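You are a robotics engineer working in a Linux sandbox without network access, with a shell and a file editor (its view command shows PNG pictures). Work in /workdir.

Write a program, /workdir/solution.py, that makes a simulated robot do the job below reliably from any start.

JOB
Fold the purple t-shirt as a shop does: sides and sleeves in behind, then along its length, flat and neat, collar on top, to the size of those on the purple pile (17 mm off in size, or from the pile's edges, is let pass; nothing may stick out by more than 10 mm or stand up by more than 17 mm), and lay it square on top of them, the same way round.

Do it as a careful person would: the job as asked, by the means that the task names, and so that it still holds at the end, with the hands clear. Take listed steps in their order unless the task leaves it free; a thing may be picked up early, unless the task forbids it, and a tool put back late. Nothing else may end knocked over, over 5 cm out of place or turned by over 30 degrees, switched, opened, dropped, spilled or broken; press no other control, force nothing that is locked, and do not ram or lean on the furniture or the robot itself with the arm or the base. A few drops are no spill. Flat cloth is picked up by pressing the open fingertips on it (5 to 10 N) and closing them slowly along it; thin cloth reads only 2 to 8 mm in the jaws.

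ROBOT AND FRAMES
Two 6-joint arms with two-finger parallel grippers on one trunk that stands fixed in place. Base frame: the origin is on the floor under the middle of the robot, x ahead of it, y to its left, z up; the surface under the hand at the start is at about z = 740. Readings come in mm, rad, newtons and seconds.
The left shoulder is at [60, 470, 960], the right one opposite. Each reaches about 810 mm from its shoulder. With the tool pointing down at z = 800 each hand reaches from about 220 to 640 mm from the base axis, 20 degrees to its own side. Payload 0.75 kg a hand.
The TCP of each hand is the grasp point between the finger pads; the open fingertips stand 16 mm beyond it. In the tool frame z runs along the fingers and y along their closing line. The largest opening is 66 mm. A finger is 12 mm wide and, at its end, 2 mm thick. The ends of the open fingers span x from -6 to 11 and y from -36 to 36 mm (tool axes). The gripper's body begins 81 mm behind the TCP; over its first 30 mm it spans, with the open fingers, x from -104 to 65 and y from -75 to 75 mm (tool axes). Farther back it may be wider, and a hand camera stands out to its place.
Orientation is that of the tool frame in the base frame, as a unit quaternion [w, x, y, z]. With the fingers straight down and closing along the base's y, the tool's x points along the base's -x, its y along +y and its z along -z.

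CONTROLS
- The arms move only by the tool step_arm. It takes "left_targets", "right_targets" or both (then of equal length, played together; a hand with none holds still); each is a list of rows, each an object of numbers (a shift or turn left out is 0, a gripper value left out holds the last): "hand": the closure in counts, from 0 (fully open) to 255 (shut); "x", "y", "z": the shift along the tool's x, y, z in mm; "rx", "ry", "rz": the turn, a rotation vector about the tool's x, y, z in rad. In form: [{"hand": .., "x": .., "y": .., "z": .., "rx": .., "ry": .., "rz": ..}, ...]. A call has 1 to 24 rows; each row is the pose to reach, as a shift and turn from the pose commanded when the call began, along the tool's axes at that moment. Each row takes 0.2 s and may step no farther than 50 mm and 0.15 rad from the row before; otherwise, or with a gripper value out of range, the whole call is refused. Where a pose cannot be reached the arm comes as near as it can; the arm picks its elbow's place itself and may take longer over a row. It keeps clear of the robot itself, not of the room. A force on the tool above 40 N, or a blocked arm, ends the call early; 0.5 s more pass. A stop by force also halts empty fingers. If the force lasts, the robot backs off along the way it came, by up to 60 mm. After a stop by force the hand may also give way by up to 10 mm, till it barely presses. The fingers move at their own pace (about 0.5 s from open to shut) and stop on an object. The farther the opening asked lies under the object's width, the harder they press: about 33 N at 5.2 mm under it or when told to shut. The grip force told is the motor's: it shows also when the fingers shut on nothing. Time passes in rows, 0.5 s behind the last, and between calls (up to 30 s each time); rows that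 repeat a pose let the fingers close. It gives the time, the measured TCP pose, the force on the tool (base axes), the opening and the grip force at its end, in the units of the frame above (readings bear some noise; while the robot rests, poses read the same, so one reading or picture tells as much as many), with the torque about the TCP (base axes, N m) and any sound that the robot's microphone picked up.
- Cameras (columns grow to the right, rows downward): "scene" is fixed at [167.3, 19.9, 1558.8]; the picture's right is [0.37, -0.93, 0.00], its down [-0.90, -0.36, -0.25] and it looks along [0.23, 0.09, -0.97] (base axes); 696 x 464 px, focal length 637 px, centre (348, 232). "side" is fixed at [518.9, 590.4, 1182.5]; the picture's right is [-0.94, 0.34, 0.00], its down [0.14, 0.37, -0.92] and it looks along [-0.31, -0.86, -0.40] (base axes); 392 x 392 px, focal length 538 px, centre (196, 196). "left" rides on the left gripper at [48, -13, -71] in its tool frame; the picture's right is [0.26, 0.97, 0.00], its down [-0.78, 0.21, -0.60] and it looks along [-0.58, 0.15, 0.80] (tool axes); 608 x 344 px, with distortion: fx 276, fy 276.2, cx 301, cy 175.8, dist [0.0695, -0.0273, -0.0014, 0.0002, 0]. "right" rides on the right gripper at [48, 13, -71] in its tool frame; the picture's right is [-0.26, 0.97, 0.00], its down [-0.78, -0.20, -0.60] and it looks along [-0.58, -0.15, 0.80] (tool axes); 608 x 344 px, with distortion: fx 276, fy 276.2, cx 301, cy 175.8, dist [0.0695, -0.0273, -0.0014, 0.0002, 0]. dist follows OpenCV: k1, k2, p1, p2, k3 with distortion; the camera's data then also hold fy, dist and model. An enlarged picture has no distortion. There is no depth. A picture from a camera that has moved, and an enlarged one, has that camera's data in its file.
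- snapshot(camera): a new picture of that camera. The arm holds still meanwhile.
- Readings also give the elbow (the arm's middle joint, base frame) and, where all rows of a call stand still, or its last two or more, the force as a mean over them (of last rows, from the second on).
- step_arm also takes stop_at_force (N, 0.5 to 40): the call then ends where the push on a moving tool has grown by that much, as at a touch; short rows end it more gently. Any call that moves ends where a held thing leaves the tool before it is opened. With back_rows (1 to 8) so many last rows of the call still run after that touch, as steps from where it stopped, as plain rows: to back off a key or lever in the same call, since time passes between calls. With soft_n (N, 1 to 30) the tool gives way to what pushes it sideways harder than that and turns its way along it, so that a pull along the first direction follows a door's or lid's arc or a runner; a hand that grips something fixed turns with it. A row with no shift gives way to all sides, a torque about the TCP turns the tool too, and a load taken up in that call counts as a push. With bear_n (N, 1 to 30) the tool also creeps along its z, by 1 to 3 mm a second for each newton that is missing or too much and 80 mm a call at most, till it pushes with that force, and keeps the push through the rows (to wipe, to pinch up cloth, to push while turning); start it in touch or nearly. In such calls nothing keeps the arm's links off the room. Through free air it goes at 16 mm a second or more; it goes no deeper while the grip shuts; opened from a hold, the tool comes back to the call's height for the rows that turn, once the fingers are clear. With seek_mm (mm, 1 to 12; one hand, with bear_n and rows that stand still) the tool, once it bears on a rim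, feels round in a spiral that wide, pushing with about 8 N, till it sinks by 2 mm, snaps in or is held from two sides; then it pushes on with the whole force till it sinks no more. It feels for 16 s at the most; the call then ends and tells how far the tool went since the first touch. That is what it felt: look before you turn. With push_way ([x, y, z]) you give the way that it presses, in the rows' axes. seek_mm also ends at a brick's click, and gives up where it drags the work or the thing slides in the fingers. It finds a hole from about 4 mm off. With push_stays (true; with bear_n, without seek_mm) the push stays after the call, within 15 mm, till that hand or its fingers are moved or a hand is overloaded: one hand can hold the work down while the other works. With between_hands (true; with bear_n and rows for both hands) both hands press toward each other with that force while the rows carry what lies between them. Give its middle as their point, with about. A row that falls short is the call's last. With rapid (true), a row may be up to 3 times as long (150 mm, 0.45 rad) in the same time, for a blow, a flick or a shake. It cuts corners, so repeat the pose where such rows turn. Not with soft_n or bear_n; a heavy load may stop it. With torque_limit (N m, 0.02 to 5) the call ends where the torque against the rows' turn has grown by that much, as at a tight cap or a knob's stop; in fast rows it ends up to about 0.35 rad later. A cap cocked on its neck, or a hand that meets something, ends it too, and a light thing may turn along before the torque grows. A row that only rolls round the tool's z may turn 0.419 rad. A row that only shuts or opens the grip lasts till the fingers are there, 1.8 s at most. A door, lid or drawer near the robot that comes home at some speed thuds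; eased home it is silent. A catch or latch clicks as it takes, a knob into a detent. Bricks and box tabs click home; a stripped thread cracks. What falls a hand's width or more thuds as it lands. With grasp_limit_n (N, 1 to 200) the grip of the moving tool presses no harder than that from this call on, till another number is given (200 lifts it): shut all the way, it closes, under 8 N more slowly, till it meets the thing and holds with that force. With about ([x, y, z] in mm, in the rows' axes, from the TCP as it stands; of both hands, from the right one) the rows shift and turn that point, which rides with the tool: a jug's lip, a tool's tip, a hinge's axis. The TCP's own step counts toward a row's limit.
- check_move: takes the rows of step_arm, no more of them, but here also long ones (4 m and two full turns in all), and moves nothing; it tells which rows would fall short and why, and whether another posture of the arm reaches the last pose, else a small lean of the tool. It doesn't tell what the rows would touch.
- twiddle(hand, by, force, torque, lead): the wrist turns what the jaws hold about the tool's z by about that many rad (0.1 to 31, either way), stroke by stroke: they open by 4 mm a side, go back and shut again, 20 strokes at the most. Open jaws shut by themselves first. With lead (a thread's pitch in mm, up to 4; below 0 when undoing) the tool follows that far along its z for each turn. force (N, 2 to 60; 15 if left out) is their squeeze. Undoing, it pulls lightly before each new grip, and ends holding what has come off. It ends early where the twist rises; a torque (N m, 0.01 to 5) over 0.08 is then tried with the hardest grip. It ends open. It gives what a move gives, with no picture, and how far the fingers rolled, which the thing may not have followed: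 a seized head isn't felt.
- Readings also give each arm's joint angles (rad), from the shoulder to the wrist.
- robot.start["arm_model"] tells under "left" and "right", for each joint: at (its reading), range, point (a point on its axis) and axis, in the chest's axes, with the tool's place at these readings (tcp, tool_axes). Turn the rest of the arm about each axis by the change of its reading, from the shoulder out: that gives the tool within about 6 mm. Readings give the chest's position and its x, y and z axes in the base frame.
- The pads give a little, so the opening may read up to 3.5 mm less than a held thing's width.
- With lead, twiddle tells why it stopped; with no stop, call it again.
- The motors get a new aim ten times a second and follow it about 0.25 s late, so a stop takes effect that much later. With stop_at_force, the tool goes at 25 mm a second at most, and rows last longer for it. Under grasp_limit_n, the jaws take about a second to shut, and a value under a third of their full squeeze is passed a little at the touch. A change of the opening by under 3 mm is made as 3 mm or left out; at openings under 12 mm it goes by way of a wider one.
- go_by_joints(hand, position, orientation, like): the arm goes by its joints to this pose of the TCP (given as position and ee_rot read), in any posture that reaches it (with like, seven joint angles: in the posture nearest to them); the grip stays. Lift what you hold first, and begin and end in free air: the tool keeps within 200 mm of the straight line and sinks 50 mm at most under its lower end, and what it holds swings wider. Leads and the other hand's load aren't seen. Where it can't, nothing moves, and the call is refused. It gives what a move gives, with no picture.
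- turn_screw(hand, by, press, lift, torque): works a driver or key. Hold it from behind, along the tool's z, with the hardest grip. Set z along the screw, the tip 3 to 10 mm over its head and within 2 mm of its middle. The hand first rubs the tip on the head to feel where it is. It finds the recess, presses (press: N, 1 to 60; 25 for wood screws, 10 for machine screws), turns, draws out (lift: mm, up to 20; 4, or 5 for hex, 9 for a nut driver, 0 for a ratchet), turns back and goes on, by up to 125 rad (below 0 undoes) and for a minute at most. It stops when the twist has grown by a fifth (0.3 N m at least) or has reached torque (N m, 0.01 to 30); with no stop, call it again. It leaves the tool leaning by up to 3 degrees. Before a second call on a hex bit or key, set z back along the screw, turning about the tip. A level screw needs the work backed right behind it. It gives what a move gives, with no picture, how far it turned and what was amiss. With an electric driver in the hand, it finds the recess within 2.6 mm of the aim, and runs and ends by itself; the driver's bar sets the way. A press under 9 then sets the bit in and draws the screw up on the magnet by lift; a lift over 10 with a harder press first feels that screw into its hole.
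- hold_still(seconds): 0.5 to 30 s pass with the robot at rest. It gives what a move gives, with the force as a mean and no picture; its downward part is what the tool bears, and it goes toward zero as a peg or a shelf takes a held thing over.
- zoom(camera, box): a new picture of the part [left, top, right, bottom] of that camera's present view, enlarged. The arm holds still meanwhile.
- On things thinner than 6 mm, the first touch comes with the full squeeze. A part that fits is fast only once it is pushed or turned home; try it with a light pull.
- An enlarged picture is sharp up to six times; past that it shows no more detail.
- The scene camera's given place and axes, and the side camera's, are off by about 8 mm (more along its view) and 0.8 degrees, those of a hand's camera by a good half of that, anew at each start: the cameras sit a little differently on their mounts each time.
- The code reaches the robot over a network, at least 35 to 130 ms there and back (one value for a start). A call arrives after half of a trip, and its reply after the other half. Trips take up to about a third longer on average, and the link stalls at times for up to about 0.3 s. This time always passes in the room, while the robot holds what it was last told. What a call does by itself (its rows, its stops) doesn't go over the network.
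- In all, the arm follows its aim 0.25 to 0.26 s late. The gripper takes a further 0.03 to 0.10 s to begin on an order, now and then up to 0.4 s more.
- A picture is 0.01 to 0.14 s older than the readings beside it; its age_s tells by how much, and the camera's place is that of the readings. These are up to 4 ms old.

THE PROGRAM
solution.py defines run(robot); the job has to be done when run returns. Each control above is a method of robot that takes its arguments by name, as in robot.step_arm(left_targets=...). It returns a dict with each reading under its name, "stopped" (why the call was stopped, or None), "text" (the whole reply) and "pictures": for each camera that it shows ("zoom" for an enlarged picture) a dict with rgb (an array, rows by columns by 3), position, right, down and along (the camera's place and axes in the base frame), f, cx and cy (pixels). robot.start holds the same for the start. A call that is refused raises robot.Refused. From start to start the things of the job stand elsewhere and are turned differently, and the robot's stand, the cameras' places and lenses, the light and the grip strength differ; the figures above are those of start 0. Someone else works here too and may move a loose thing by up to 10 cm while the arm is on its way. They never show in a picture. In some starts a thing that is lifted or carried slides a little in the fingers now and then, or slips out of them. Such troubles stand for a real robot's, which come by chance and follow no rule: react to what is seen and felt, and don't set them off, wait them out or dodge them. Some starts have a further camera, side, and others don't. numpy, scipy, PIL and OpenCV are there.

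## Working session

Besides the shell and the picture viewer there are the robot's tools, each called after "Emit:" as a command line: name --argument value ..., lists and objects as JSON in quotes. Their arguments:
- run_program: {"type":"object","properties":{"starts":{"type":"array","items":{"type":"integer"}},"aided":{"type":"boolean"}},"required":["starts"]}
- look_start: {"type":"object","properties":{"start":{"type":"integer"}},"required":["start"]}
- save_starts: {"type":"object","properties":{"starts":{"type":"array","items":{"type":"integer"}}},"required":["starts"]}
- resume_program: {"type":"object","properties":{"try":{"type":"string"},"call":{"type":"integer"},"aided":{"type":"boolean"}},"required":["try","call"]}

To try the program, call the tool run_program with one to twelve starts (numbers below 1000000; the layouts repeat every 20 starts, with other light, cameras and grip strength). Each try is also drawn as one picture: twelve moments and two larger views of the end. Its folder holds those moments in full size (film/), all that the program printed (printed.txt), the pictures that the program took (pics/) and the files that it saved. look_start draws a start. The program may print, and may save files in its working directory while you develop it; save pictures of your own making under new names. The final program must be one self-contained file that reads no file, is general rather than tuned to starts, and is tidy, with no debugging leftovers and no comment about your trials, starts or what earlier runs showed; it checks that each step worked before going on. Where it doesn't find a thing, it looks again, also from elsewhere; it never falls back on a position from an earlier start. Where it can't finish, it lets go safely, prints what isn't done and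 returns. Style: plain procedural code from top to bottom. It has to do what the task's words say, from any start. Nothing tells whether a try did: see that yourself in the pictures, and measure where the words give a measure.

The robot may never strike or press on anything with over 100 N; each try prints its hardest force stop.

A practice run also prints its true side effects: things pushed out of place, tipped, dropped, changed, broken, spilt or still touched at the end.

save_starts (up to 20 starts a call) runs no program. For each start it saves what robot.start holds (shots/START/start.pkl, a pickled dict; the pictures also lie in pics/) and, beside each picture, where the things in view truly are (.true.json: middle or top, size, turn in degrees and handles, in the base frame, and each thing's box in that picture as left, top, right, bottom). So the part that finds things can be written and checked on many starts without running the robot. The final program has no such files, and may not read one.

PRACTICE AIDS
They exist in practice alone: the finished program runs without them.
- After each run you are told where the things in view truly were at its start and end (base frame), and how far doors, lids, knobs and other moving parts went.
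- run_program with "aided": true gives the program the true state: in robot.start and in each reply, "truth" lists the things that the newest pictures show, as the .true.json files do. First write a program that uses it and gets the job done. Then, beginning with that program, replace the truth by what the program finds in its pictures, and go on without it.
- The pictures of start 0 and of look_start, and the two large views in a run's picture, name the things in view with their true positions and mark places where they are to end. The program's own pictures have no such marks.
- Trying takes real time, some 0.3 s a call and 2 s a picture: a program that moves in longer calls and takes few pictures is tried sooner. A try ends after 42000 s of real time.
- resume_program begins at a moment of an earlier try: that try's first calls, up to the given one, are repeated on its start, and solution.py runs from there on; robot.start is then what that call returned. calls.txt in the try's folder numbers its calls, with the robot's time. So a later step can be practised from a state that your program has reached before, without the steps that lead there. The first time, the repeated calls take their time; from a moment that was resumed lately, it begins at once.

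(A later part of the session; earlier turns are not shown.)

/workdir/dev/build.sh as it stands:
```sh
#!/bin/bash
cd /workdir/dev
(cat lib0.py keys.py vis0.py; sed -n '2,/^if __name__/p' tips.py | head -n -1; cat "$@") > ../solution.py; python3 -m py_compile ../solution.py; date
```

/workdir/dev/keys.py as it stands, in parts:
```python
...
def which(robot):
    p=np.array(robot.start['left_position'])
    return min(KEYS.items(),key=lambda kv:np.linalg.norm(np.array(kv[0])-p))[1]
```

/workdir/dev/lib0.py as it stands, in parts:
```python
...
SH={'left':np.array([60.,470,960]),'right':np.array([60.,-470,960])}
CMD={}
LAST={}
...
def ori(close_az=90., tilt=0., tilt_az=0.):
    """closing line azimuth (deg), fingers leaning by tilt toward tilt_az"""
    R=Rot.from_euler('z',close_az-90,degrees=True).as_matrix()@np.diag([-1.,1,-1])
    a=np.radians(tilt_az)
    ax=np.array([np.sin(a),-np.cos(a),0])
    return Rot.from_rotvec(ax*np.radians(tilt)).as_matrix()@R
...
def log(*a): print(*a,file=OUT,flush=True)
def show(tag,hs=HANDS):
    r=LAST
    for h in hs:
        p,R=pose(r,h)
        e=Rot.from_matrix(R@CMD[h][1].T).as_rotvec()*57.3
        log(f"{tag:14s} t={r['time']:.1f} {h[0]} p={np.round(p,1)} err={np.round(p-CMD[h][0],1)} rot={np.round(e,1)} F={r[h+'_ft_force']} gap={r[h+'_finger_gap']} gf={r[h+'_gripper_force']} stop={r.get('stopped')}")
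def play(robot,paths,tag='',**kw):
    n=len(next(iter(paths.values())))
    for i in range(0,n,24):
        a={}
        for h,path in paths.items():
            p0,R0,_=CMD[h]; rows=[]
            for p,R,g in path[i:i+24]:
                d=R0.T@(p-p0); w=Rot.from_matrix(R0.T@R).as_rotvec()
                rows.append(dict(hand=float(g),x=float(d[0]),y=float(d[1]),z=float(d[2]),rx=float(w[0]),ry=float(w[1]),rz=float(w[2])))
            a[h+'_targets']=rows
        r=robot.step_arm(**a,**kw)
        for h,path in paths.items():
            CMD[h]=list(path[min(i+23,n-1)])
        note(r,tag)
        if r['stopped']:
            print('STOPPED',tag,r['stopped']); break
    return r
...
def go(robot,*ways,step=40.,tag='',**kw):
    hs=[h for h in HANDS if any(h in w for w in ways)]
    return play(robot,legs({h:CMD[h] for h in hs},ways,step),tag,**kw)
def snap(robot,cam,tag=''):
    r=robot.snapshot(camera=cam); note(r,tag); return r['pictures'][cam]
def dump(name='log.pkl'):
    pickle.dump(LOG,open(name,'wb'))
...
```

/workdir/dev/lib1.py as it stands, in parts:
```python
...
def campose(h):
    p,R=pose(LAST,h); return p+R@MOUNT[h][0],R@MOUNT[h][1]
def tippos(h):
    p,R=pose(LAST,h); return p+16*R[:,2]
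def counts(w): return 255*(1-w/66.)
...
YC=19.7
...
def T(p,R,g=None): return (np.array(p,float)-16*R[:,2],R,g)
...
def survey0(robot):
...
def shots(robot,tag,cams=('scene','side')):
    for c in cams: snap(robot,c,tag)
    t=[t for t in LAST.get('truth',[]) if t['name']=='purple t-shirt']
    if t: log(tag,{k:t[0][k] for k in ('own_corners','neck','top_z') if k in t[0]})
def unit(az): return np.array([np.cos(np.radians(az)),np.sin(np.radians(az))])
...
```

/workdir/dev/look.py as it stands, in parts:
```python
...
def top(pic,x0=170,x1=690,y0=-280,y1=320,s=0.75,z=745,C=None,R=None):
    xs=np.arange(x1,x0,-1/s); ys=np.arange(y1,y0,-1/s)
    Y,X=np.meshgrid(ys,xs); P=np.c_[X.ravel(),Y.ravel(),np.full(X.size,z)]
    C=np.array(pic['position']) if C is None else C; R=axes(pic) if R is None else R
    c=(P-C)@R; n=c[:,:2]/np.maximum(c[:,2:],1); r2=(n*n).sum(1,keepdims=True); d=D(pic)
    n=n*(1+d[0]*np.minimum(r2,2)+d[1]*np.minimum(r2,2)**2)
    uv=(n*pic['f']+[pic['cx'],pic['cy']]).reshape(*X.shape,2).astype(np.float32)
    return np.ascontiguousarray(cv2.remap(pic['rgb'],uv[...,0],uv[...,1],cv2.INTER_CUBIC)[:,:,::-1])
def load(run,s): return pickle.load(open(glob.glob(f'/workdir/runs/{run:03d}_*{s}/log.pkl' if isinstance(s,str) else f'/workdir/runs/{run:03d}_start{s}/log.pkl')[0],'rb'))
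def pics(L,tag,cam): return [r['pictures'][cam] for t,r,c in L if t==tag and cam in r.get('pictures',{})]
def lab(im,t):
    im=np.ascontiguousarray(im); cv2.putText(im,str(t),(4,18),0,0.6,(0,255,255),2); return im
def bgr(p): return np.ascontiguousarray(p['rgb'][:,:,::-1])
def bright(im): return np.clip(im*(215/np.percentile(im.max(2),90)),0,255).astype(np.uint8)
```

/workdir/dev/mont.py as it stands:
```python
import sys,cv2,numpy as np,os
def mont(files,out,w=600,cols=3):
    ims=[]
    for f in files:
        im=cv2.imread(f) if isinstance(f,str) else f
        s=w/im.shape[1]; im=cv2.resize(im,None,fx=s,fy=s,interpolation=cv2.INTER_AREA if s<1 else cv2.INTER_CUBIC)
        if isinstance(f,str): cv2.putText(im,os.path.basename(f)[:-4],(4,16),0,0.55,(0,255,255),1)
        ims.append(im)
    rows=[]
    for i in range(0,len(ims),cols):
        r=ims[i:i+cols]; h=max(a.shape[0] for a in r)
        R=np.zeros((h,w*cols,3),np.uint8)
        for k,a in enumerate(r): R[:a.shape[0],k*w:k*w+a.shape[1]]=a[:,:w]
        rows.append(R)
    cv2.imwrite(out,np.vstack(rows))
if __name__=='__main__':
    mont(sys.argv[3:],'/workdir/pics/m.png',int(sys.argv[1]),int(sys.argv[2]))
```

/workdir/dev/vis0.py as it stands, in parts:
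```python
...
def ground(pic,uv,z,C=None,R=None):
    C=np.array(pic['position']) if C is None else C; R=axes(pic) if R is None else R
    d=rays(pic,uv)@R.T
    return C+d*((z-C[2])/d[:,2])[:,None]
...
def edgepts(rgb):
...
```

View /workdir/pics/m.png

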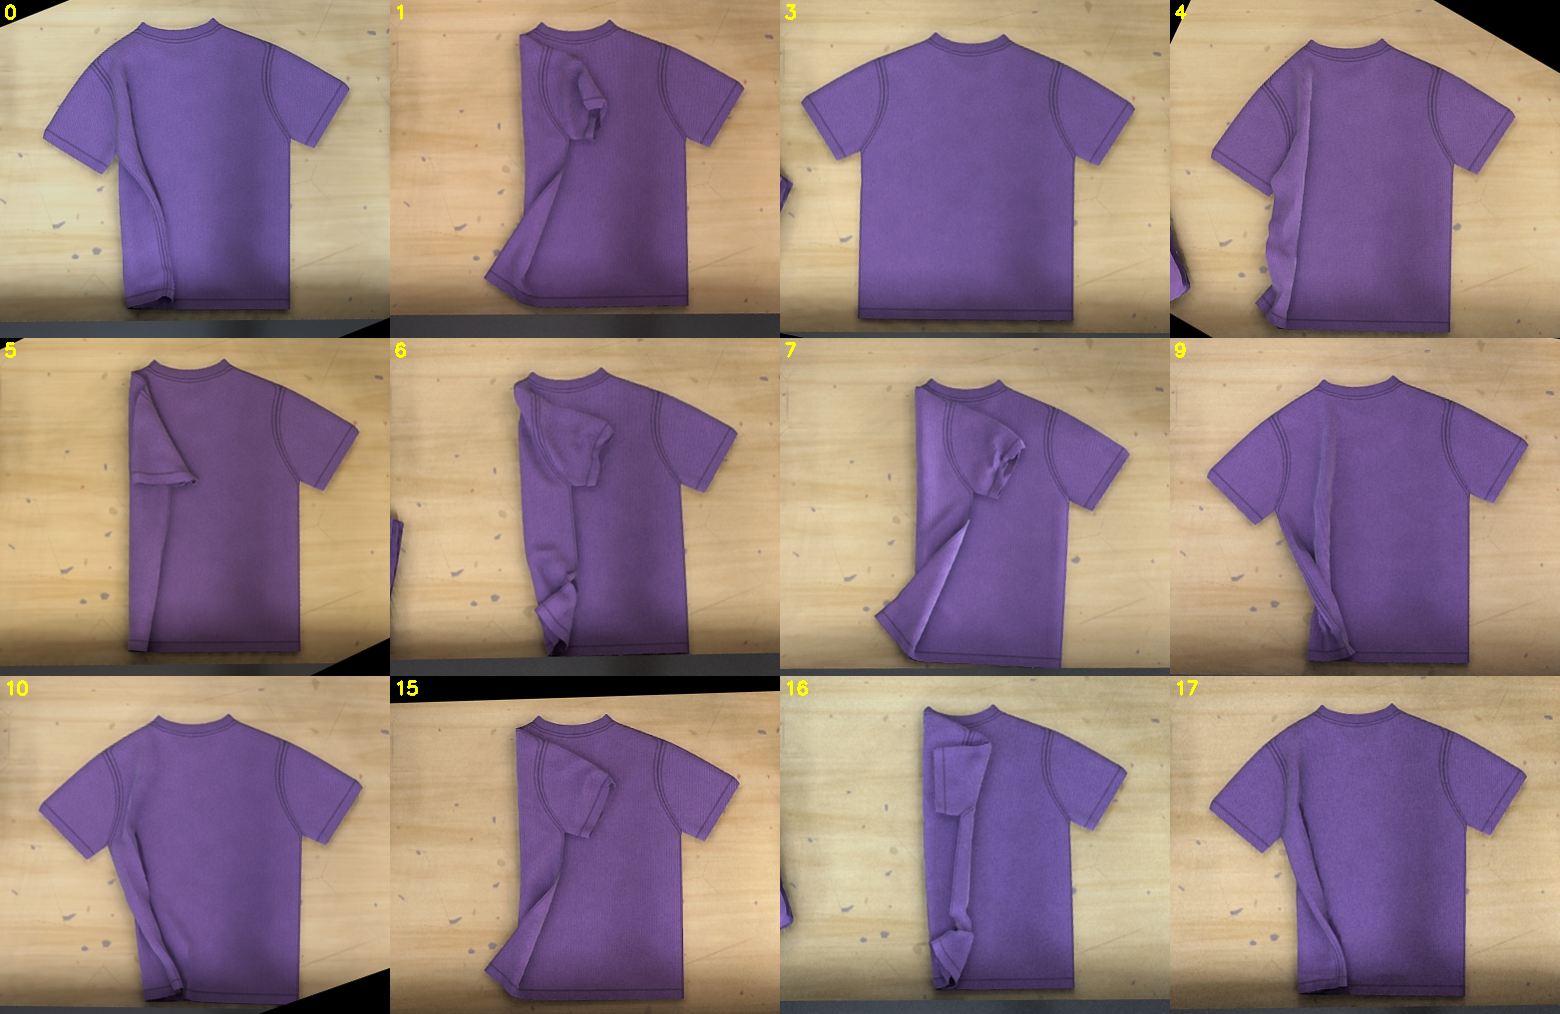

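```bash
cd /workdir/dev; python3 - <<'E'
from look import *
ims=[]
def sq(p): 
    im=bright(bgr(p)); return im
for s in (5,0,6):
    L=load(5,s)
    ims+= [lab(sq(pics(L,'closed','left')[0]),s)]+[sq(p) for p in pics(L,'arc','left')[:2]]+[sq(pics(L,'released','left')[0])]
for s in (5,0,6):
    L=load(5,s)
    ims+= [lab(sq(p)[130:],s) for p in pics(L,'arc','side')[:2]]+[sq(pics(L,'released','side')[0])[130:],sq(pics(L,'end','side')[0])[130:]]
mont(ims,'../pics/m.png',390,4)
E
grep -h "^arc\|^end\|^clos\|^press\|^offs" ../runs/005_start5/out.txt | cut -c1-170
```

```text
offset left [-7.1  4. ] 70 1.1
press          t=13.0 l p=[460.5 227.7 759.2] err=[-2.5 -1.6  2.5] rot=[-0.   0.1 -0.3] F=[-9.6, 4.6, 3.9] gap=29.5 gf=0.0 stop=None
closed         t=14.5 l p=[470.8 219.1 758.7] err=[1.5 1.2 2. ] rot=[-0.4 -0.4  0.1] F=[-11.5, 7.7, 4.2] gap=2.3 gf=5.6 stop=None
arc            t=17.2 l p=[461.7 115.6 847.5] err=[-1.7  1.6  1.6] rot=[0.2 0.2 0.1] F=[-8.6, 9.7, 1.8] gap=2.1 gf=5.2 stop=None
arc {'own_corners': [[199.0, -146.0, 742.0], [199.0, 152.0, 759.0], [466.0, 161.0, 765.0], [546.0, -232.0, 742.0]], 'neck': [633.0, 21.0, 742.0], 'top_z': 839.0}
arc            t=19.9 l p=[464.3  13.  768.5] err=[ 4.9 -0.9  5.6] rot=[-0.5  0.1  0.8] F=[0.9, -1.7, 4.9] gap=2.1 gf=4.6 stop=None
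arc {'own_corners': [[199.0, -146.0, 742.0], [205.0, 105.0, 748.0], [462.0, 91.0, 771.0], [546.0, -232.0, 742.0]], 'neck': [633.0, 21.0, 742.0], 'top_z': 776.0}
end {'own_corners': [[199.0, -146.0, 742.0], [205.0, 105.0, 747.0], [464.0, 100.0, 768.0], [546.0, -232.0, 742.0]], 'neck': [633.0, 21.0, 742.0], 'top_z': 771.0}
```

View /workdir/pics/m.png

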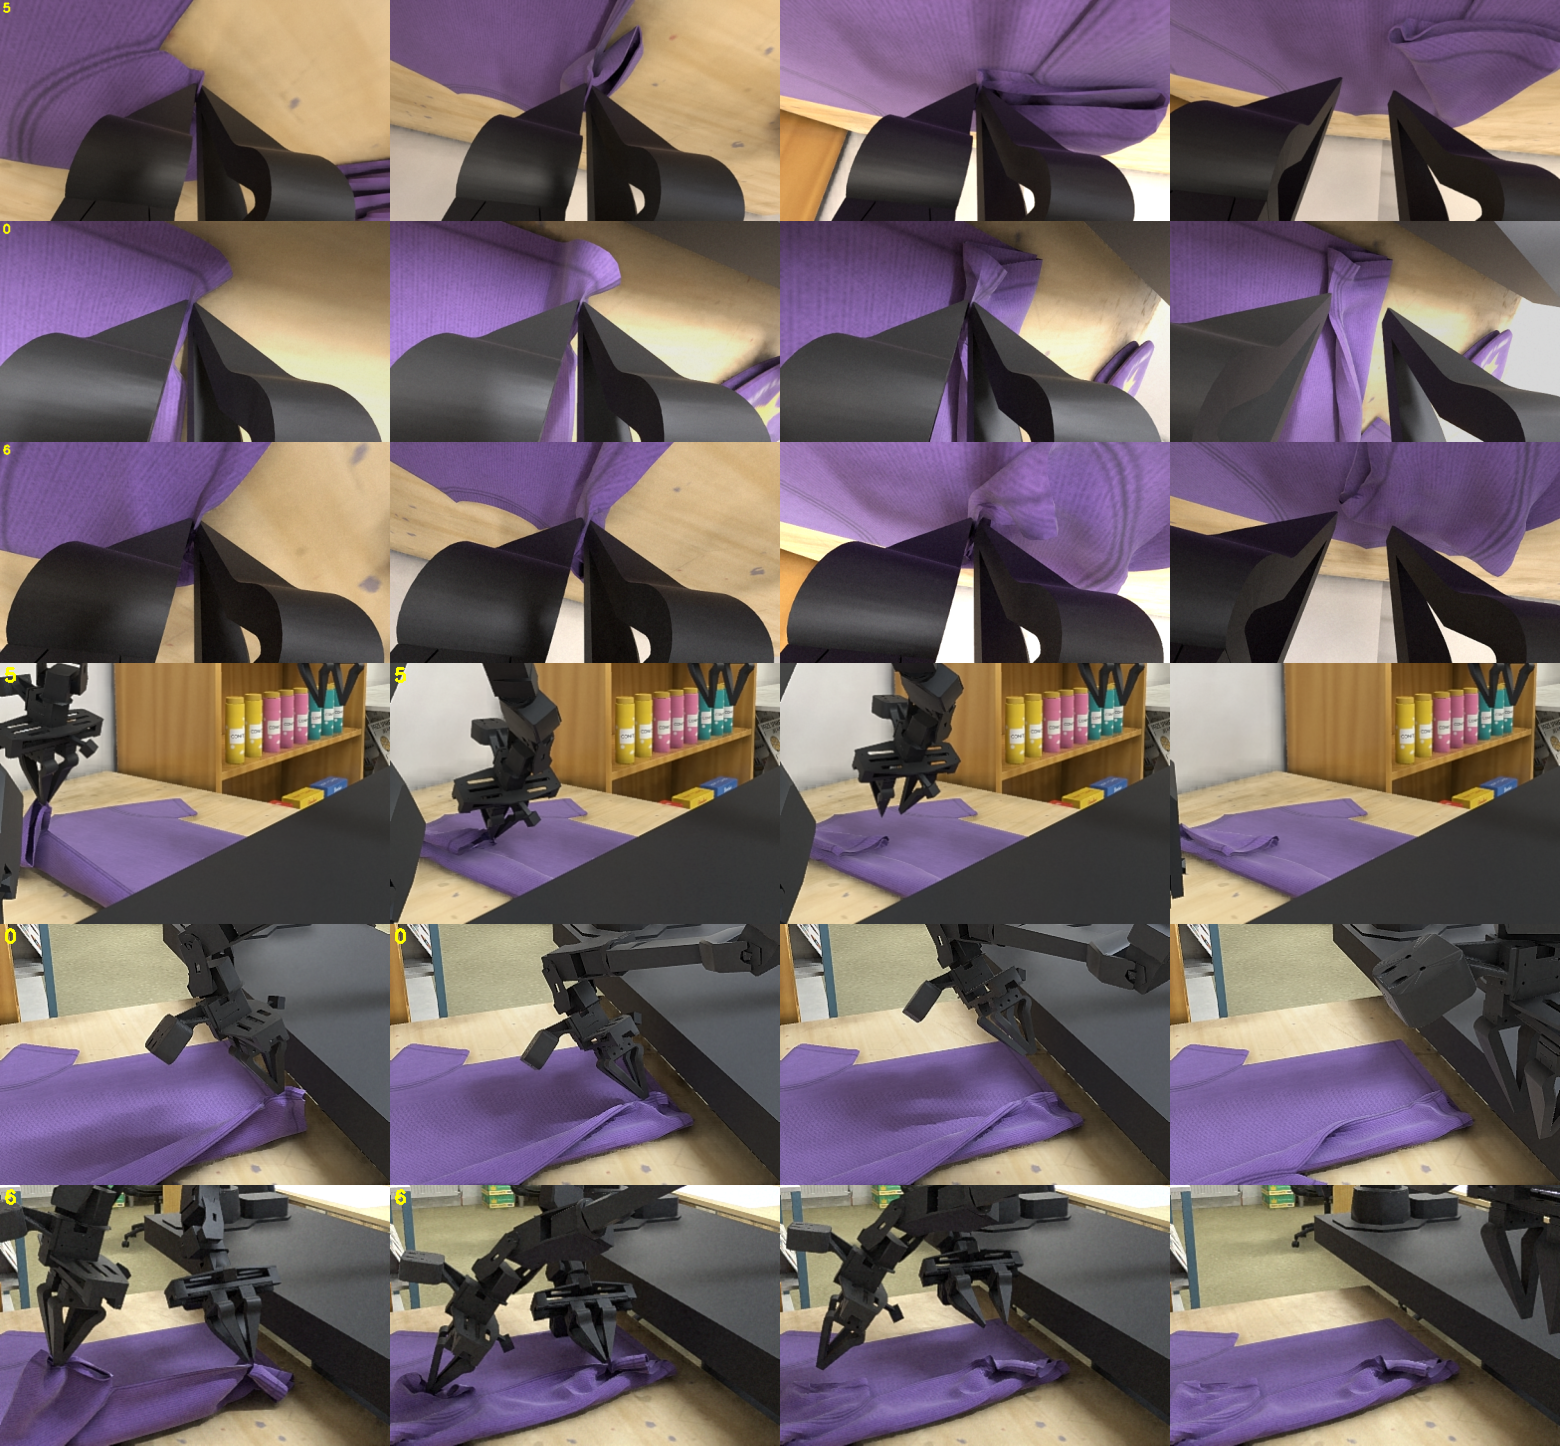

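```bash
cd /workdir/dev
sed -i 's/rows.append(dict(hand=float(g)/rows.append(dict(hand=int(round(g))/' lib0.py
cat > lib2.py <<'E'
def shirt():
    return [t for t in LAST['truth'] if t['name']=='purple t-shirt'][0]
def find_corner(robot,h,E,az,z=742):
    pic=snap(robot,h,'hover'); c,ok=edgepts(pic['rgb'])
    G=ground(pic,c[ok],z,*campose(h))[:,:2]
    G=G[np.linalg.norm(G-E,axis=1)<45]
    if len(G)<10: log('no corner'); return np.array(E,float)
    s=G@unit(az); C=G[s>s.max()-2].mean(0)
    log('corner',h,np.round(C,1),'off',np.round(C-E,1)); return C
def stiff(h,p): return 0.9*(560/np.linalg.norm(np.array(p[:2])-SH[h][:2]))**2
def pinch2(robot,specs):
    for h,s in specs.items():
        s['E']=np.array(s['E'],float); s['c']=s['E']+unit(s['az'])*(s['w']/2-s['d'])
    go(robot,{h:T([*s['c'],max(810,tippos(h)[2]-60)],s['R'],0) for h,s in specs.items()},{h:T([*s['c'],s.get('zh',768)],s['R']) for h,s in specs.items()})
    for h,s in specs.items():
        s['off']=(find_corner(robot,h,s['E'],s.get('caz',s['az']),s.get('zc',742))-s['E']) if s.get('corner',True) else s['measure'](robot,h,s)
        s['c']=s['c']+s['off']
    go(robot,{**{h:T([*s['c'],s.get('zh',768)-14],s['R'],counts(s['w'])) for h,s in specs.items()},'n':3}); show('hover',specs)
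    w={}
    for h,s in specs.items():
        e=s['c']-tippos(h)[:2]; p=CMD[h][0]+np.r_[e,0]; p[2]=741-s.get('F',11)/stiff(h,p)-16*s['R'][2,2]; w[h]=(p,)
    go(robot,{**w,'n':3}); show('press',specs)
    w={h:(CMD[h][0]-[0,0,(10-LAST[h+'_ft_force'][2])/stiff(h,CMD[h][0])],) for h in specs if LAST[h+'_ft_force'][2]<7}
    if w: go(robot,w); show('press2',w)
    for h in specs: snap(robot,h,'press')
    go(robot,{**{h:(CMD[h][0]-np.r_[unit(s['az'])*(s['w']/2-2),0],None,255) for h,s in specs.items()},'n':3},{'n':1}); show('closed',specs)
    for h,s in specs.items():
        snap(robot,h,'closed'); s['p0']=tippos(h)[:2]
def slerp(A,B,u): return A@Rot.from_rotvec(Rot.from_matrix(A.T@B).as_rotvec()*u).as_matrix()
def arc2(robot,specs,n=12,tag='arc',step=30):
    ways=[]
    for k in range(1,n+1):
        w={}
        for h,s in specs.items():
            a=np.pi*k/n; u=(1-np.cos(a))/2; p=s['p0']+(s['p1']-s['p0'])*u
            d=np.linalg.norm(s['p1']-s['p0'])/2
            z=min(s.get('h',0.7)*d*np.sin(a),8+1.3*2*d*u)
            z+=746+(s.get('z1',752)-746)*u
            w[h]=T([*p,z],slerp(s['R'],s['R1'],u))
        ways.append(w)
    go(robot,*ways,step=step,tag=tag); show(tag,specs); shots(robot,tag,('scene','side',*specs))
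def release2(robot,specs):
    w1={};w2={}
    for h,s in specs.items():
        d=s['p1']-s['p0']; d=d/np.linalg.norm(d)
        w1[h]=(CMD[h][0]+np.r_[d*s.get('in',8),3],None,counts(s.get('wr',26))); w2[h]=(CMD[h][0]+np.r_[d*s.get('out',25),70],None)
    go(robot,{**w1,'n':2},{**w2,'n':3}); show('released',specs); shots(robot,'released',('scene','side',*specs))
def mir(R,sg):
    if sg>0: return R
    M=np.diag([1.,-1,1]); return M@R@M
def sleeve_fold(robot,h,second,d=22,hh=0.7,half=90):
    sg=1 if h=='left' else -1; oc=shirt()['own_corners']
    E=np.array(oc[2 if sg>0 else 3][:2]); az=100 if second else 75
    s=dict(E=E,az=az*sg,d=d,w=d+10,R=mir(ori(az),sg),R1=mir(ori(85,38,-22),sg),h=hh,z1=754)
    pinch2(robot,{h:s})
    m=np.array([546,252])-unit(75)*d
    s['p1']=np.array([m[0],YC+sg*(2*half-m[1])])+s['off']*0.5
    arc2(robot,{h:s}); release2(robot,{h:s})
def hem_fold(robot,h,second,d=22,hh=0.7,half=90,endtilt=25):
    sg=1 if h=='left' else -1; oc=shirt()['own_corners']
    E=np.array(oc[1 if sg>0 else 0][:2]); az=100 if second else 118
    R1=Rot.from_euler('x',endtilt,degrees=True).as_matrix()@ori(80,28,180)
    s=dict(E=E,az=az*sg,caz=(100 if second else 135)*sg,d=d,w=d+10,R=mir(ori(az,15 if second else 30,az+90),sg),R1=mir(R1,sg),h=hh)
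    pinch2(robot,{h:s})
    m=np.array([200,166.5])-unit(135 if second else 118)*d
    s['p1']=np.array([m[0],YC+sg*(2*half-m[1])])+s['off']*0.5
    arc2(robot,{h:s},n=8,step=25); release2(robot,{h:s})
E
cat > e4.py <<'E'
def run(robot):
    v=which(robot); survey0(robot)
    go(robot,{'right':([260,-300,950],ori())})
    first,d,hh,et={0:('s',22,0.7,25),1:('h',22,0.7,25),6:('s',28,0.7,0),7:('h',28,0.7,0),16:('s',17,0.55,40),15:('h',17,0.55,40),9:('s',22,0.85,0),10:('h',22,0.85,0)}[v]
    if first=='s':
        sleeve_fold(robot,'left',False,d,hh); hem_fold(robot,'left',True,d,hh,endtilt=et)
    else:
        hem_fold(robot,'left',False,d,hh,endtilt=et); sleeve_fold(robot,'left',True,d,hh)
    go(robot,{'left':([300,330,950],ori()),'right':([260,-300,950],ori())}); shots(robot,'end')
    dump()
E
./build.sh lib1.py lib2.py e4.py
```

```text
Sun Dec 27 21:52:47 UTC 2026
```

Emit:
run_program --starts '[0,1,6,7,16,15,9,10]' --aided true

```text
start 0: the program ran to its end; ended at 35 s after 44 calls; force stops 0; side effects: none; picture: runs/006_start0/film.png
truly, at the start (base frame, mm): purple t-shirt middle [431.0, 20.0, 742.0], its own corners (two of the hem, then the upper outer ends) [[200.0, -147.0, 742.0], [200.0, 186.0, 742.0], [546.0, 272.0, 743.0], [546.0, -232.0, 743.0]], the middle of its top edge [634.0, 20.0, 742.0], 100% lying open; folded purple t-shirt middle [380.0, 494.0, 771.0], turned -59.0 degrees; folded purple t-shirt middle [392.0, 489.0, 750.0], turned -62.0 degrees
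truly, at the end (base frame, mm): purple t-shirt middle [431.0, -3.0, 745.0], its own corners (two of the hem, then the upper outer ends) [[197.0, -129.0, 742.0], [214.0, 80.0, 752.0], [539.0, -28.0, 753.0], [541.0, -222.0, 742.0]], the middle of its top edge [633.0, 28.0, 742.0], 76% lying open; folded purple t-shirt middle [380.0, 494.0, 771.0], turned -59.0 degrees; folded purple t-shirt middle [392.0, 489.0, 750.0], turned -62.0 degrees; confetti tube middle [570.0, -474.0, 845.0], turned -95.0 degrees

start 1: the program ran to its end; ended at 35 s after 44 calls; force stops 0; side effects: none; picture: runs/006_start1/film.png
truly, at the start (base frame, mm): purple t-shirt middle [431.0, 20.0, 742.0], its own corners (two of the hem, then the upper outer ends) [[200.0, -147.0, 742.0], [200.0, 186.0, 742.0], [546.0, 272.0, 743.0], [546.0, -232.0, 743.0]], the middle of its top edge [634.0, 20.0, 742.0], 100% lying open; folded purple t-shirt middle [449.0, 488.0, 771.0], turned -88.0 degrees; folded purple t-shirt middle [460.0, 482.0, 750.0], turned -90.0 degrees
truly, at the end (base frame, mm): purple t-shirt middle [429.0, -11.0, 745.0], its own corners (two of the hem, then the upper outer ends) [[198.0, -145.0, 742.0], [216.0, 28.0, 754.0], [542.0, -32.0, 754.0], [546.0, -229.0, 742.0]], the middle of its top edge [627.0, 25.0, 742.0], 78% lying open; folded purple t-shirt middle [449.0, 488.0, 771.0], turned -88.0 degrees; folded purple t-shirt middle [460.0, 482.0, 750.0], turned -90.0 degrees; confetti tube middle [570.0, -474.0, 845.0], turned -95.0 degrees; confetti tube middle [575.0, -557.0, 845.0], turned -88.0 degrees

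start 6: the program ran to its end; ended at 37 s after 44 calls; force stops 0; side effects: none; picture: runs/006_start6/film.png
truly, at the start (base frame, mm): purple t-shirt middle [431.0, 20.0, 742.0], its own corners (two of the hem, then the upper outer ends) [[200.0, -147.0, 742.0], [200.0, 186.0, 742.0], [546.0, 272.0, 743.0], [546.0, -232.0, 743.0]], the middle of its top edge [634.0, 20.0, 742.0], 100% lying open; folded purple t-shirt middle [321.0, 401.0, 771.0], turned -94.0 degrees; folded purple t-shirt middle [331.0, 388.0, 750.0], turned -97.0 degrees; confetti tube middle [570.0, -474.0, 845.0], turned -95.0 degrees
truly, at the end (base frame, mm): purple t-shirt middle [431.0, -3.0, 745.0], its own corners (two of the hem, then the upper outer ends) [[199.0, -131.0, 742.0], [219.0, 74.0, 754.0], [527.0, -20.0, 758.0], [545.0, -221.0, 742.0]], the middle of its top edge [633.0, 32.0, 742.0], 76% lying open; folded purple t-shirt middle [321.0, 401.0, 771.0], turned -94.0 degrees; folded purple t-shirt middle [331.0, 388.0, 750.0], turned -97.0 degrees; confetti tube middle [570.0, -474.0, 845.0], turned -95.0 degrees; confetti tube middle [575.0, -557.0, 845.0], turned -88.0 degrees

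start 7: the program ran to its end; ended at 33 s after 44 calls; force stops 0; side effects: none; picture: runs/006_start7/film.png
truly, at the start (base frame, mm): purple t-shirt middle [431.0, 20.0, 742.0], its own corners (two of the hem, then the upper outer ends) [[200.0, -147.0, 742.0], [200.0, 186.0, 742.0], [546.0, 272.0, 743.0], [546.0, -232.0, 743.0]], the middle of its top edge [634.0, 20.0, 742.0], 100% lying open; confetti tube middle [570.0, -474.0, 845.0], turned -95.0 degrees; folded purple t-shirt middle [378.0, 486.0, 771.0], turned -71.0 degrees
truly, at the end (base frame, mm): purple t-shirt middle [427.0, -15.0, 745.0], its own corners (two of the hem, then the upper outer ends) [[197.0, -148.0, 742.0], [227.0, 37.0, 755.0], [532.0, -36.0, 762.0], [545.0, -228.0, 742.0]], the middle of its top edge [626.0, 27.0, 742.0], 77% lying open; folded purple t-shirt middle [378.0, 486.0, 771.0], turned -71.0 degrees; folded purple t-shirt middle [391.0, 485.0, 750.0], turned -73.0 degrees; confetti tube middle [570.0, -474.0, 845.0], turned -95.0 degrees

start 16: the program ran to its end; ended at 36 s after 44 calls; force stops 0; side effects: none; picture: runs/006_start16/film.png
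truly, at the start (base frame, mm): purple t-shirt middle [431.0, 20.0, 742.0], its own corners (two of the hem, then the upper outer ends) [[200.0, -147.0, 742.0], [200.0, 186.0, 742.0], [546.0, 272.0, 743.0], [546.0, -232.0, 743.0]], the middle of its top edge [634.0, 20.0, 742.0], 100% lying open; folded purple t-shirt middle [376.0, 406.0, 771.0], turned -72.0 degrees; folded purple t-shirt middle [389.0, 406.0, 750.0], turned -75.0 degrees
truly, at the end (base frame, mm): purple t-shirt middle [428.0, -3.0, 744.0], its own corners (two of the hem, then the upper outer ends) [[197.0, -138.0, 742.0], [207.0, 113.0, 752.0], [531.0, -31.0, 757.0], [544.0, -224.0, 742.0]], the middle of its top edge [631.0, 28.0, 742.0], 80% lying open; folded purple t-shirt middle [376.0, 406.0, 771.0], turned -72.0 degrees; folded purple t-shirt middle [389.0, 406.0, 750.0], turned -75.0 degrees; confetti tube middle [570.0, -474.0, 845.0], turned -95.0 degrees; confetti tube middle [575.0, -557.0, 845.0], turned -88.0 degrees

start 15: the program ran to its end; ended at 37 s after 45 calls; force stops 2, the hardest at 41 N; side effects: none; picture: runs/006_start15/film.png
truly, at the start (base frame, mm): purple t-shirt middle [431.0, 20.0, 742.0], its own corners (two of the hem, then the upper outer ends) [[200.0, -147.0, 742.0], [200.0, 186.0, 742.0], [546.0, 272.0, 743.0], [546.0, -232.0, 743.0]], the middle of its top edge [634.0, 20.0, 742.0], 100% lying open; folded purple t-shirt middle [385.0, 490.0, 771.0], turned -80.0 degrees; folded purple t-shirt middle [398.0, 490.0, 750.0], turned -83.0 degrees
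truly, at the end (base frame, mm): purple t-shirt middle [427.0, 22.0, 743.0], its own corners (two of the hem, then the upper outer ends) [[196.0, -141.0, 742.0], [219.0, 94.0, 765.0], [534.0, 277.0, 742.0], [544.0, -227.0, 742.0]], the middle of its top edge [627.0, 27.0, 742.0], 98% lying open; folded purple t-shirt middle [385.0, 490.0, 771.0], turned -80.0 degrees; folded purple t-shirt middle [398.0, 490.0, 750.0], turned -83.0 degrees; confetti tube middle [570.0, -474.0, 845.0], turned -95.0 degrees; bubble tub middle [568.0, -467.0, 1172.0], turned -89.0 degrees; confetti tube middle [575.0, -557.0, 845.0], turned -88.0 degrees
STOPPED  stopped in row 12 (left hand): the force on the tool passed its limit at 40 N (the readings are from after the stop); the commanded pose is now the measured one
STOPPED  stopped in row 3 (left hand): the force on the tool passed its limit at 41 N (the readings are from after the stop); the commanded pose is now the measured one

start 9: the program ran to its end; ended at 38 s after 44 calls; force stops 0; side effects: none; picture: runs/006_start9/film.png
truly, at the start (base frame, mm): purple t-shirt middle [431.0, 20.0, 742.0], its own corners (two of the hem, then the upper outer ends) [[200.0, -147.0, 742.0], [200.0, 186.0, 742.0], [546.0, 272.0, 743.0], [546.0, -232.0, 743.0]], the middle of its top edge [634.0, 20.0, 742.0], 100% lying open; folded purple t-shirt middle [361.0, 522.0, 771.0], turned -75.0 degrees; folded purple t-shirt middle [374.0, 524.0, 750.0], turned -77.0 degrees; confetti tube middle [570.0, -474.0, 845.0], turned -95.0 degrees
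truly, at the end (base frame, mm): purple t-shirt middle [432.0, -6.0, 744.0], its own corners (two of the hem, then the upper outer ends) [[201.0, -138.0, 742.0], [208.0, 72.0, 754.0], [538.0, -33.0, 756.0], [547.0, -226.0, 742.0]], the middle of its top edge [635.0, 27.0, 742.0], 79% lying open; folded purple t-shirt middle [361.0, 522.0, 771.0], turned -75.0 degrees; folded purple t-shirt middle [374.0, 524.0, 750.0], turned -77.0 degrees; confetti tube middle [570.0, -474.0, 845.0], turned -95.0 degrees; confetti tube middle [575.0, -557.0, 845.0], turned -88.0 degrees

start 10: the program ran to its end; ended at 36 s after 44 calls; force stops 0; side effects: none; picture: runs/006_start10/film.png
truly, at the start (base frame, mm): purple t-shirt middle [431.0, 20.0, 742.0], its own corners (two of the hem, then the upper outer ends) [[200.0, -147.0, 742.0], [200.0, 186.0, 742.0], [546.0, 272.0, 743.0], [546.0, -232.0, 743.0]], the middle of its top edge [634.0, 20.0, 742.0], 100% lying open; folded purple t-shirt middle [385.0, 513.0, 771.0], turned -82.0 degrees; folded purple t-shirt middle [399.0, 512.0, 750.0], turned -85.0 degrees; bubble tub middle [568.0, -467.0, 1172.0], turned -89.0 degrees
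truly, at the end (base frame, mm): purple t-shirt middle [428.0, -14.0, 744.0], its own corners (two of the hem, then the upper outer ends) [[199.0, -149.0, 742.0], [220.0, 54.0, 751.0], [532.0, -52.0, 757.0], [549.0, -230.0, 742.0]], the middle of its top edge [627.0, 26.0, 742.0], 77% lying open; folded purple t-shirt middle [385.0, 513.0, 771.0], turned -82.0 degrees; folded purple t-shirt middle [399.0, 512.0, 750.0], turned -85.0 degrees; confetti tube middle [570.0, -474.0, 845.0], turned -95.0 degrees; bubble tub middle [568.0, -467.0, 1172.0], turned -89.0 degrees; confetti tube middle [575.0, -557.0, 845.0], turned -88.0 degrees
```

```bash
cd /workdir/dev; python3 - <<'E'
from look import *
mont([lab(bright(top(pics(load(6,s),'end','scene')[-1],s=0.65)),s) for s in (0,6,16,9,1,7,15,10)],'../pics/m.png',390,4)
E
for s in 0 6 16 9 1 7 15 10; do echo $s $(grep "^closed" ../runs/006_start$s/out.txt | awk '{print $(NF-2),$(NF-1)}') $(grep "^corner" ../runs/006_start$s/out.txt | sed 's/.*off//') $(grep "^end" ../runs/006_start$s/out.txt | sed 's/.*top_z//'); done
```

```text
0 gap=2.7 gf=6.1 gap=6.1 gf=17.4 [-4.9 2.3] [ 3. 12.8] ': 768.0}
6 gap=2.4 gf=26.1 gap=4.5 gf=26.3 [-4.7 4.6] [ 2.4 16.2] ': 777.0}
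16 gap=2.3 gf=8.4 gap=3.8 gf=29.1 [-6.2 8.2] [ 6.8 17.5] ': 771.0}
9 gap=2.9 gf=2.7 gap=3.1 gf=20.7 [-5.1 4.8] [11.7 33.6] ': 768.0}
1 gap=3.4 gf=8.2 gap=3.1 gf=5.0 [ 4. -2.] [-8.2 3.8] ': 771.0}
7 gap=2.6 gf=32.7 gap=2.3 gf=32.7 [3.5 0.9] [-10.2 5.6] ': 780.0}
15 gap=2.2 gf=12.3 gap=0.0 gf=17.7 [ 6.2 -5.1] [ 0.2 -0. ] ': 774.0}
10 gap=2.6 gf=6.9 gap=2.0 gf=32.6 [ 5.9 -6. ] [-10.2 4.5] ': 769.0}
```

View /workdir/pics/m.png

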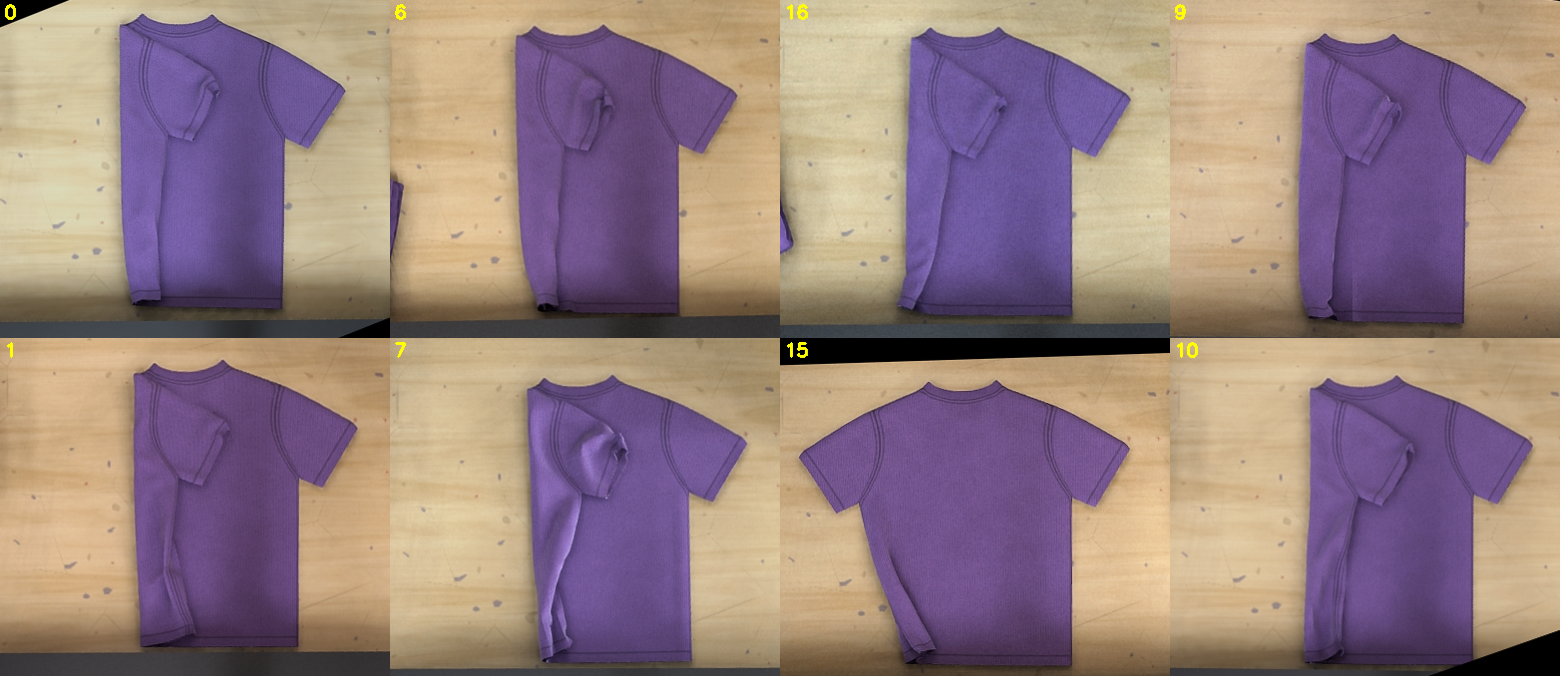

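```bash
cd /workdir/dev; python3 - <<'E'
from look import *
ims=[]
for s in (0,6,16,9):
    L=load(6,s)
    print(s,[ (t,[tuple(c) for c in [x for x in r['truth'] if x['name']=='purple t-shirt'][0]['own_corners'][:2]]) for t,r,c in L if t in('closed','released') and 'left' in r.get('pictures',{})])
    ims+= [lab(bright(top(pics(L,'released','scene')[0],y0=-20,y1=330,x0=170,x1=370,s=1.1)),s)]+[bright(bgr(pics(L,t,'left')[k])) for t,k in (('hover',1),('press',1),('released',1))]
mont(ims,'../pics/m.png',385,4)
E
grep "^hover\|^press\|^closed\|^arc  " ../runs/006_start0/out.txt | cut -c1-130
```

```text
0 [('closed', [(205.0, -141.0, 742.0), (202.0, 192.0, 742.0)]), ('released', [(205.0, -141.0, 742.0), (210.0, 91.0, 746.0)]), ('closed', [(197.0, -129.0, 742.0), (211.0, 87.0, 742.0)]), ('released', [(197.0, -129.0, 742.0), (214.0, 80.0, 752.0)])]
6 [('closed', [(206.0, -140.0, 742.0), (203.0, 193.0, 742.0)]), ('released', [(206.0, -140.0, 742.0), (210.0, 97.0, 746.0)]), ('closed', [(199.0, -131.0, 742.0), (209.0, 89.0, 742.0)]), ('released', [(199.0, -131.0, 742.0), (219.0, 74.0, 754.0)])]
16 [('closed', [(204.0, -142.0, 742.0), (201.0, 190.0, 742.0)]), ('released', [(204.0, -142.0, 742.0), (207.0, 114.0, 748.0)]), ('closed', [(200.0, -137.0, 742.0), (209.0, 110.0, 743.0)]), ('released', [(200.0, -140.0, 742.0), (209.0, 67.0, 750.0)])]
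9 [('closed', [(204.0, -142.0, 742.0), (202.0, 191.0, 742.0)]), ('released', [(204.0, -142.0, 742.0), (201.0, 95.0, 748.0)]), ('closed', [(201.0, -138.0, 742.0), (209.0, 91.0, 748.0)]), ('released', [(201.0, -138.0, 742.0), (208.0, 72.0, 754.0)])]
hover          t=11.5 l p=[541.2 264.4 774.6] err=[ 1.7 -4.1  4.6] rot=[-0.5  0.1  0.2] F=[1.3, -1.1, 4.3] gap=32.3 gf=0.1 stop=No
press          t=12.7 l p=[540.6 265.2 756.4] err=[ 2.8 -7.6  9.8] rot=[-0.8 -0.5 -0.3] F=[5.0, -2.7, 10.7] gap=32.3 gf=0.0 stop=N
closed         t=14.2 l p=[539.7 259.7 756.4] err=[5.5 0.5 9.8] rot=[-0.7 -0.7  0.4] F=[1.8, 1.6, 11.6] gap=2.7 gf=6.1 stop=None
arc            t=19.0 l p=[529.1 -25.2 768.9] err=[0.4 1.  2.3] rot=[0.2 0.4 0.1] F=[-3.4, 5.1, 3.5] gap=2.7 gf=5.7 stop=None
hover          t=25.1 l p=[219.4  94.9 774.4] err=[ 1.3 -3.7  4.9] rot=[-0.3 -0.6 -0.2] F=[0.8, -2.4, 4.1] gap=32.0 gf=0.1 stop=No
press          t=26.4 l p=[219.2  97.1 758.3] err=[ 2.6 -5.3  8.1] rot=[-0.9 -0.7 -0.4] F=[0.6, -0.9, 11.0] gap=31.6 gf=0.0 stop=N
closed         t=27.8 l p=[222.4  87.6 758.1] err=[ 3.4 -1.1  7.9] rot=[-0.7 -0.2  0.1] F=[-4.3, 10.0, 10.5] gap=6.1 gf=17.4 stop=
arc            t=30.0 l p=[227.3  49.7 767. ] err=[2.8 0.5 2.2] rot=[-0.1 -0.3  0.5] F=[-6.7, 15.9, 3.7] gap=4.8 gf=33.0 stop=None
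```

View /workdir/pics/m.png

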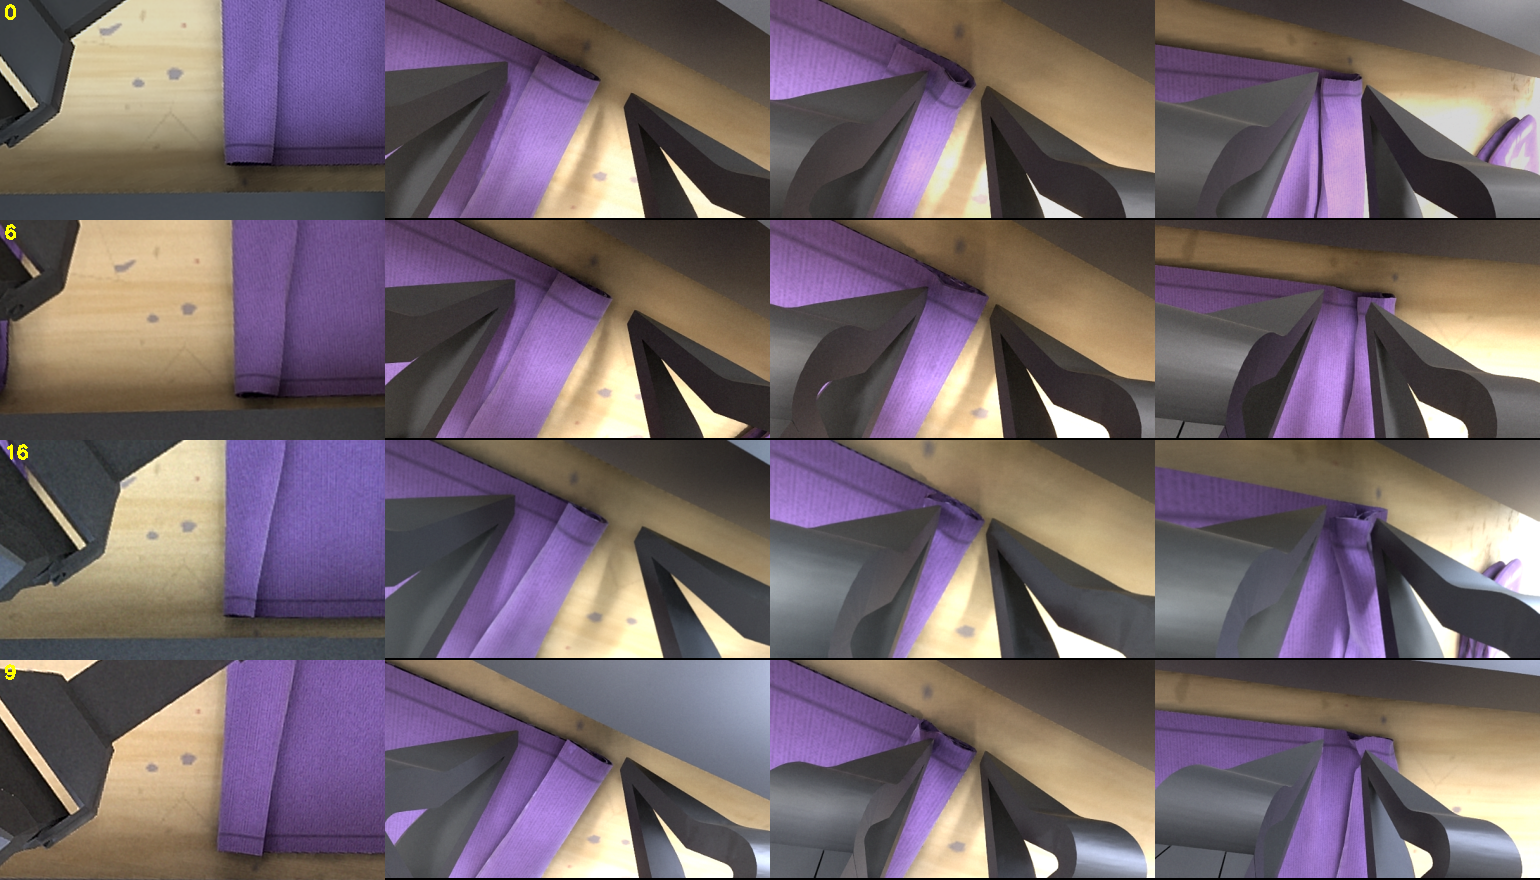

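```bash
cd /workdir/dev; python3 - <<'E'
from look import *
ims=[]
for s in (1,7,10):
    L=load(6,s)
    ims+= [lab(bright(top(pics(L,'released','scene')[0],y0=-60,y1=320,x0=170,x1=450,s=1.1)),s),bright(bgr(pics(L,'released','left')[0])),bright(bgr(pics(L,'released','side')[0])[150:]),bright(bgr(pics(L,'end','side')[0])[150:])]
mont(ims,'../pics/m.png',385,4)
E
```

```text
(no output)
```

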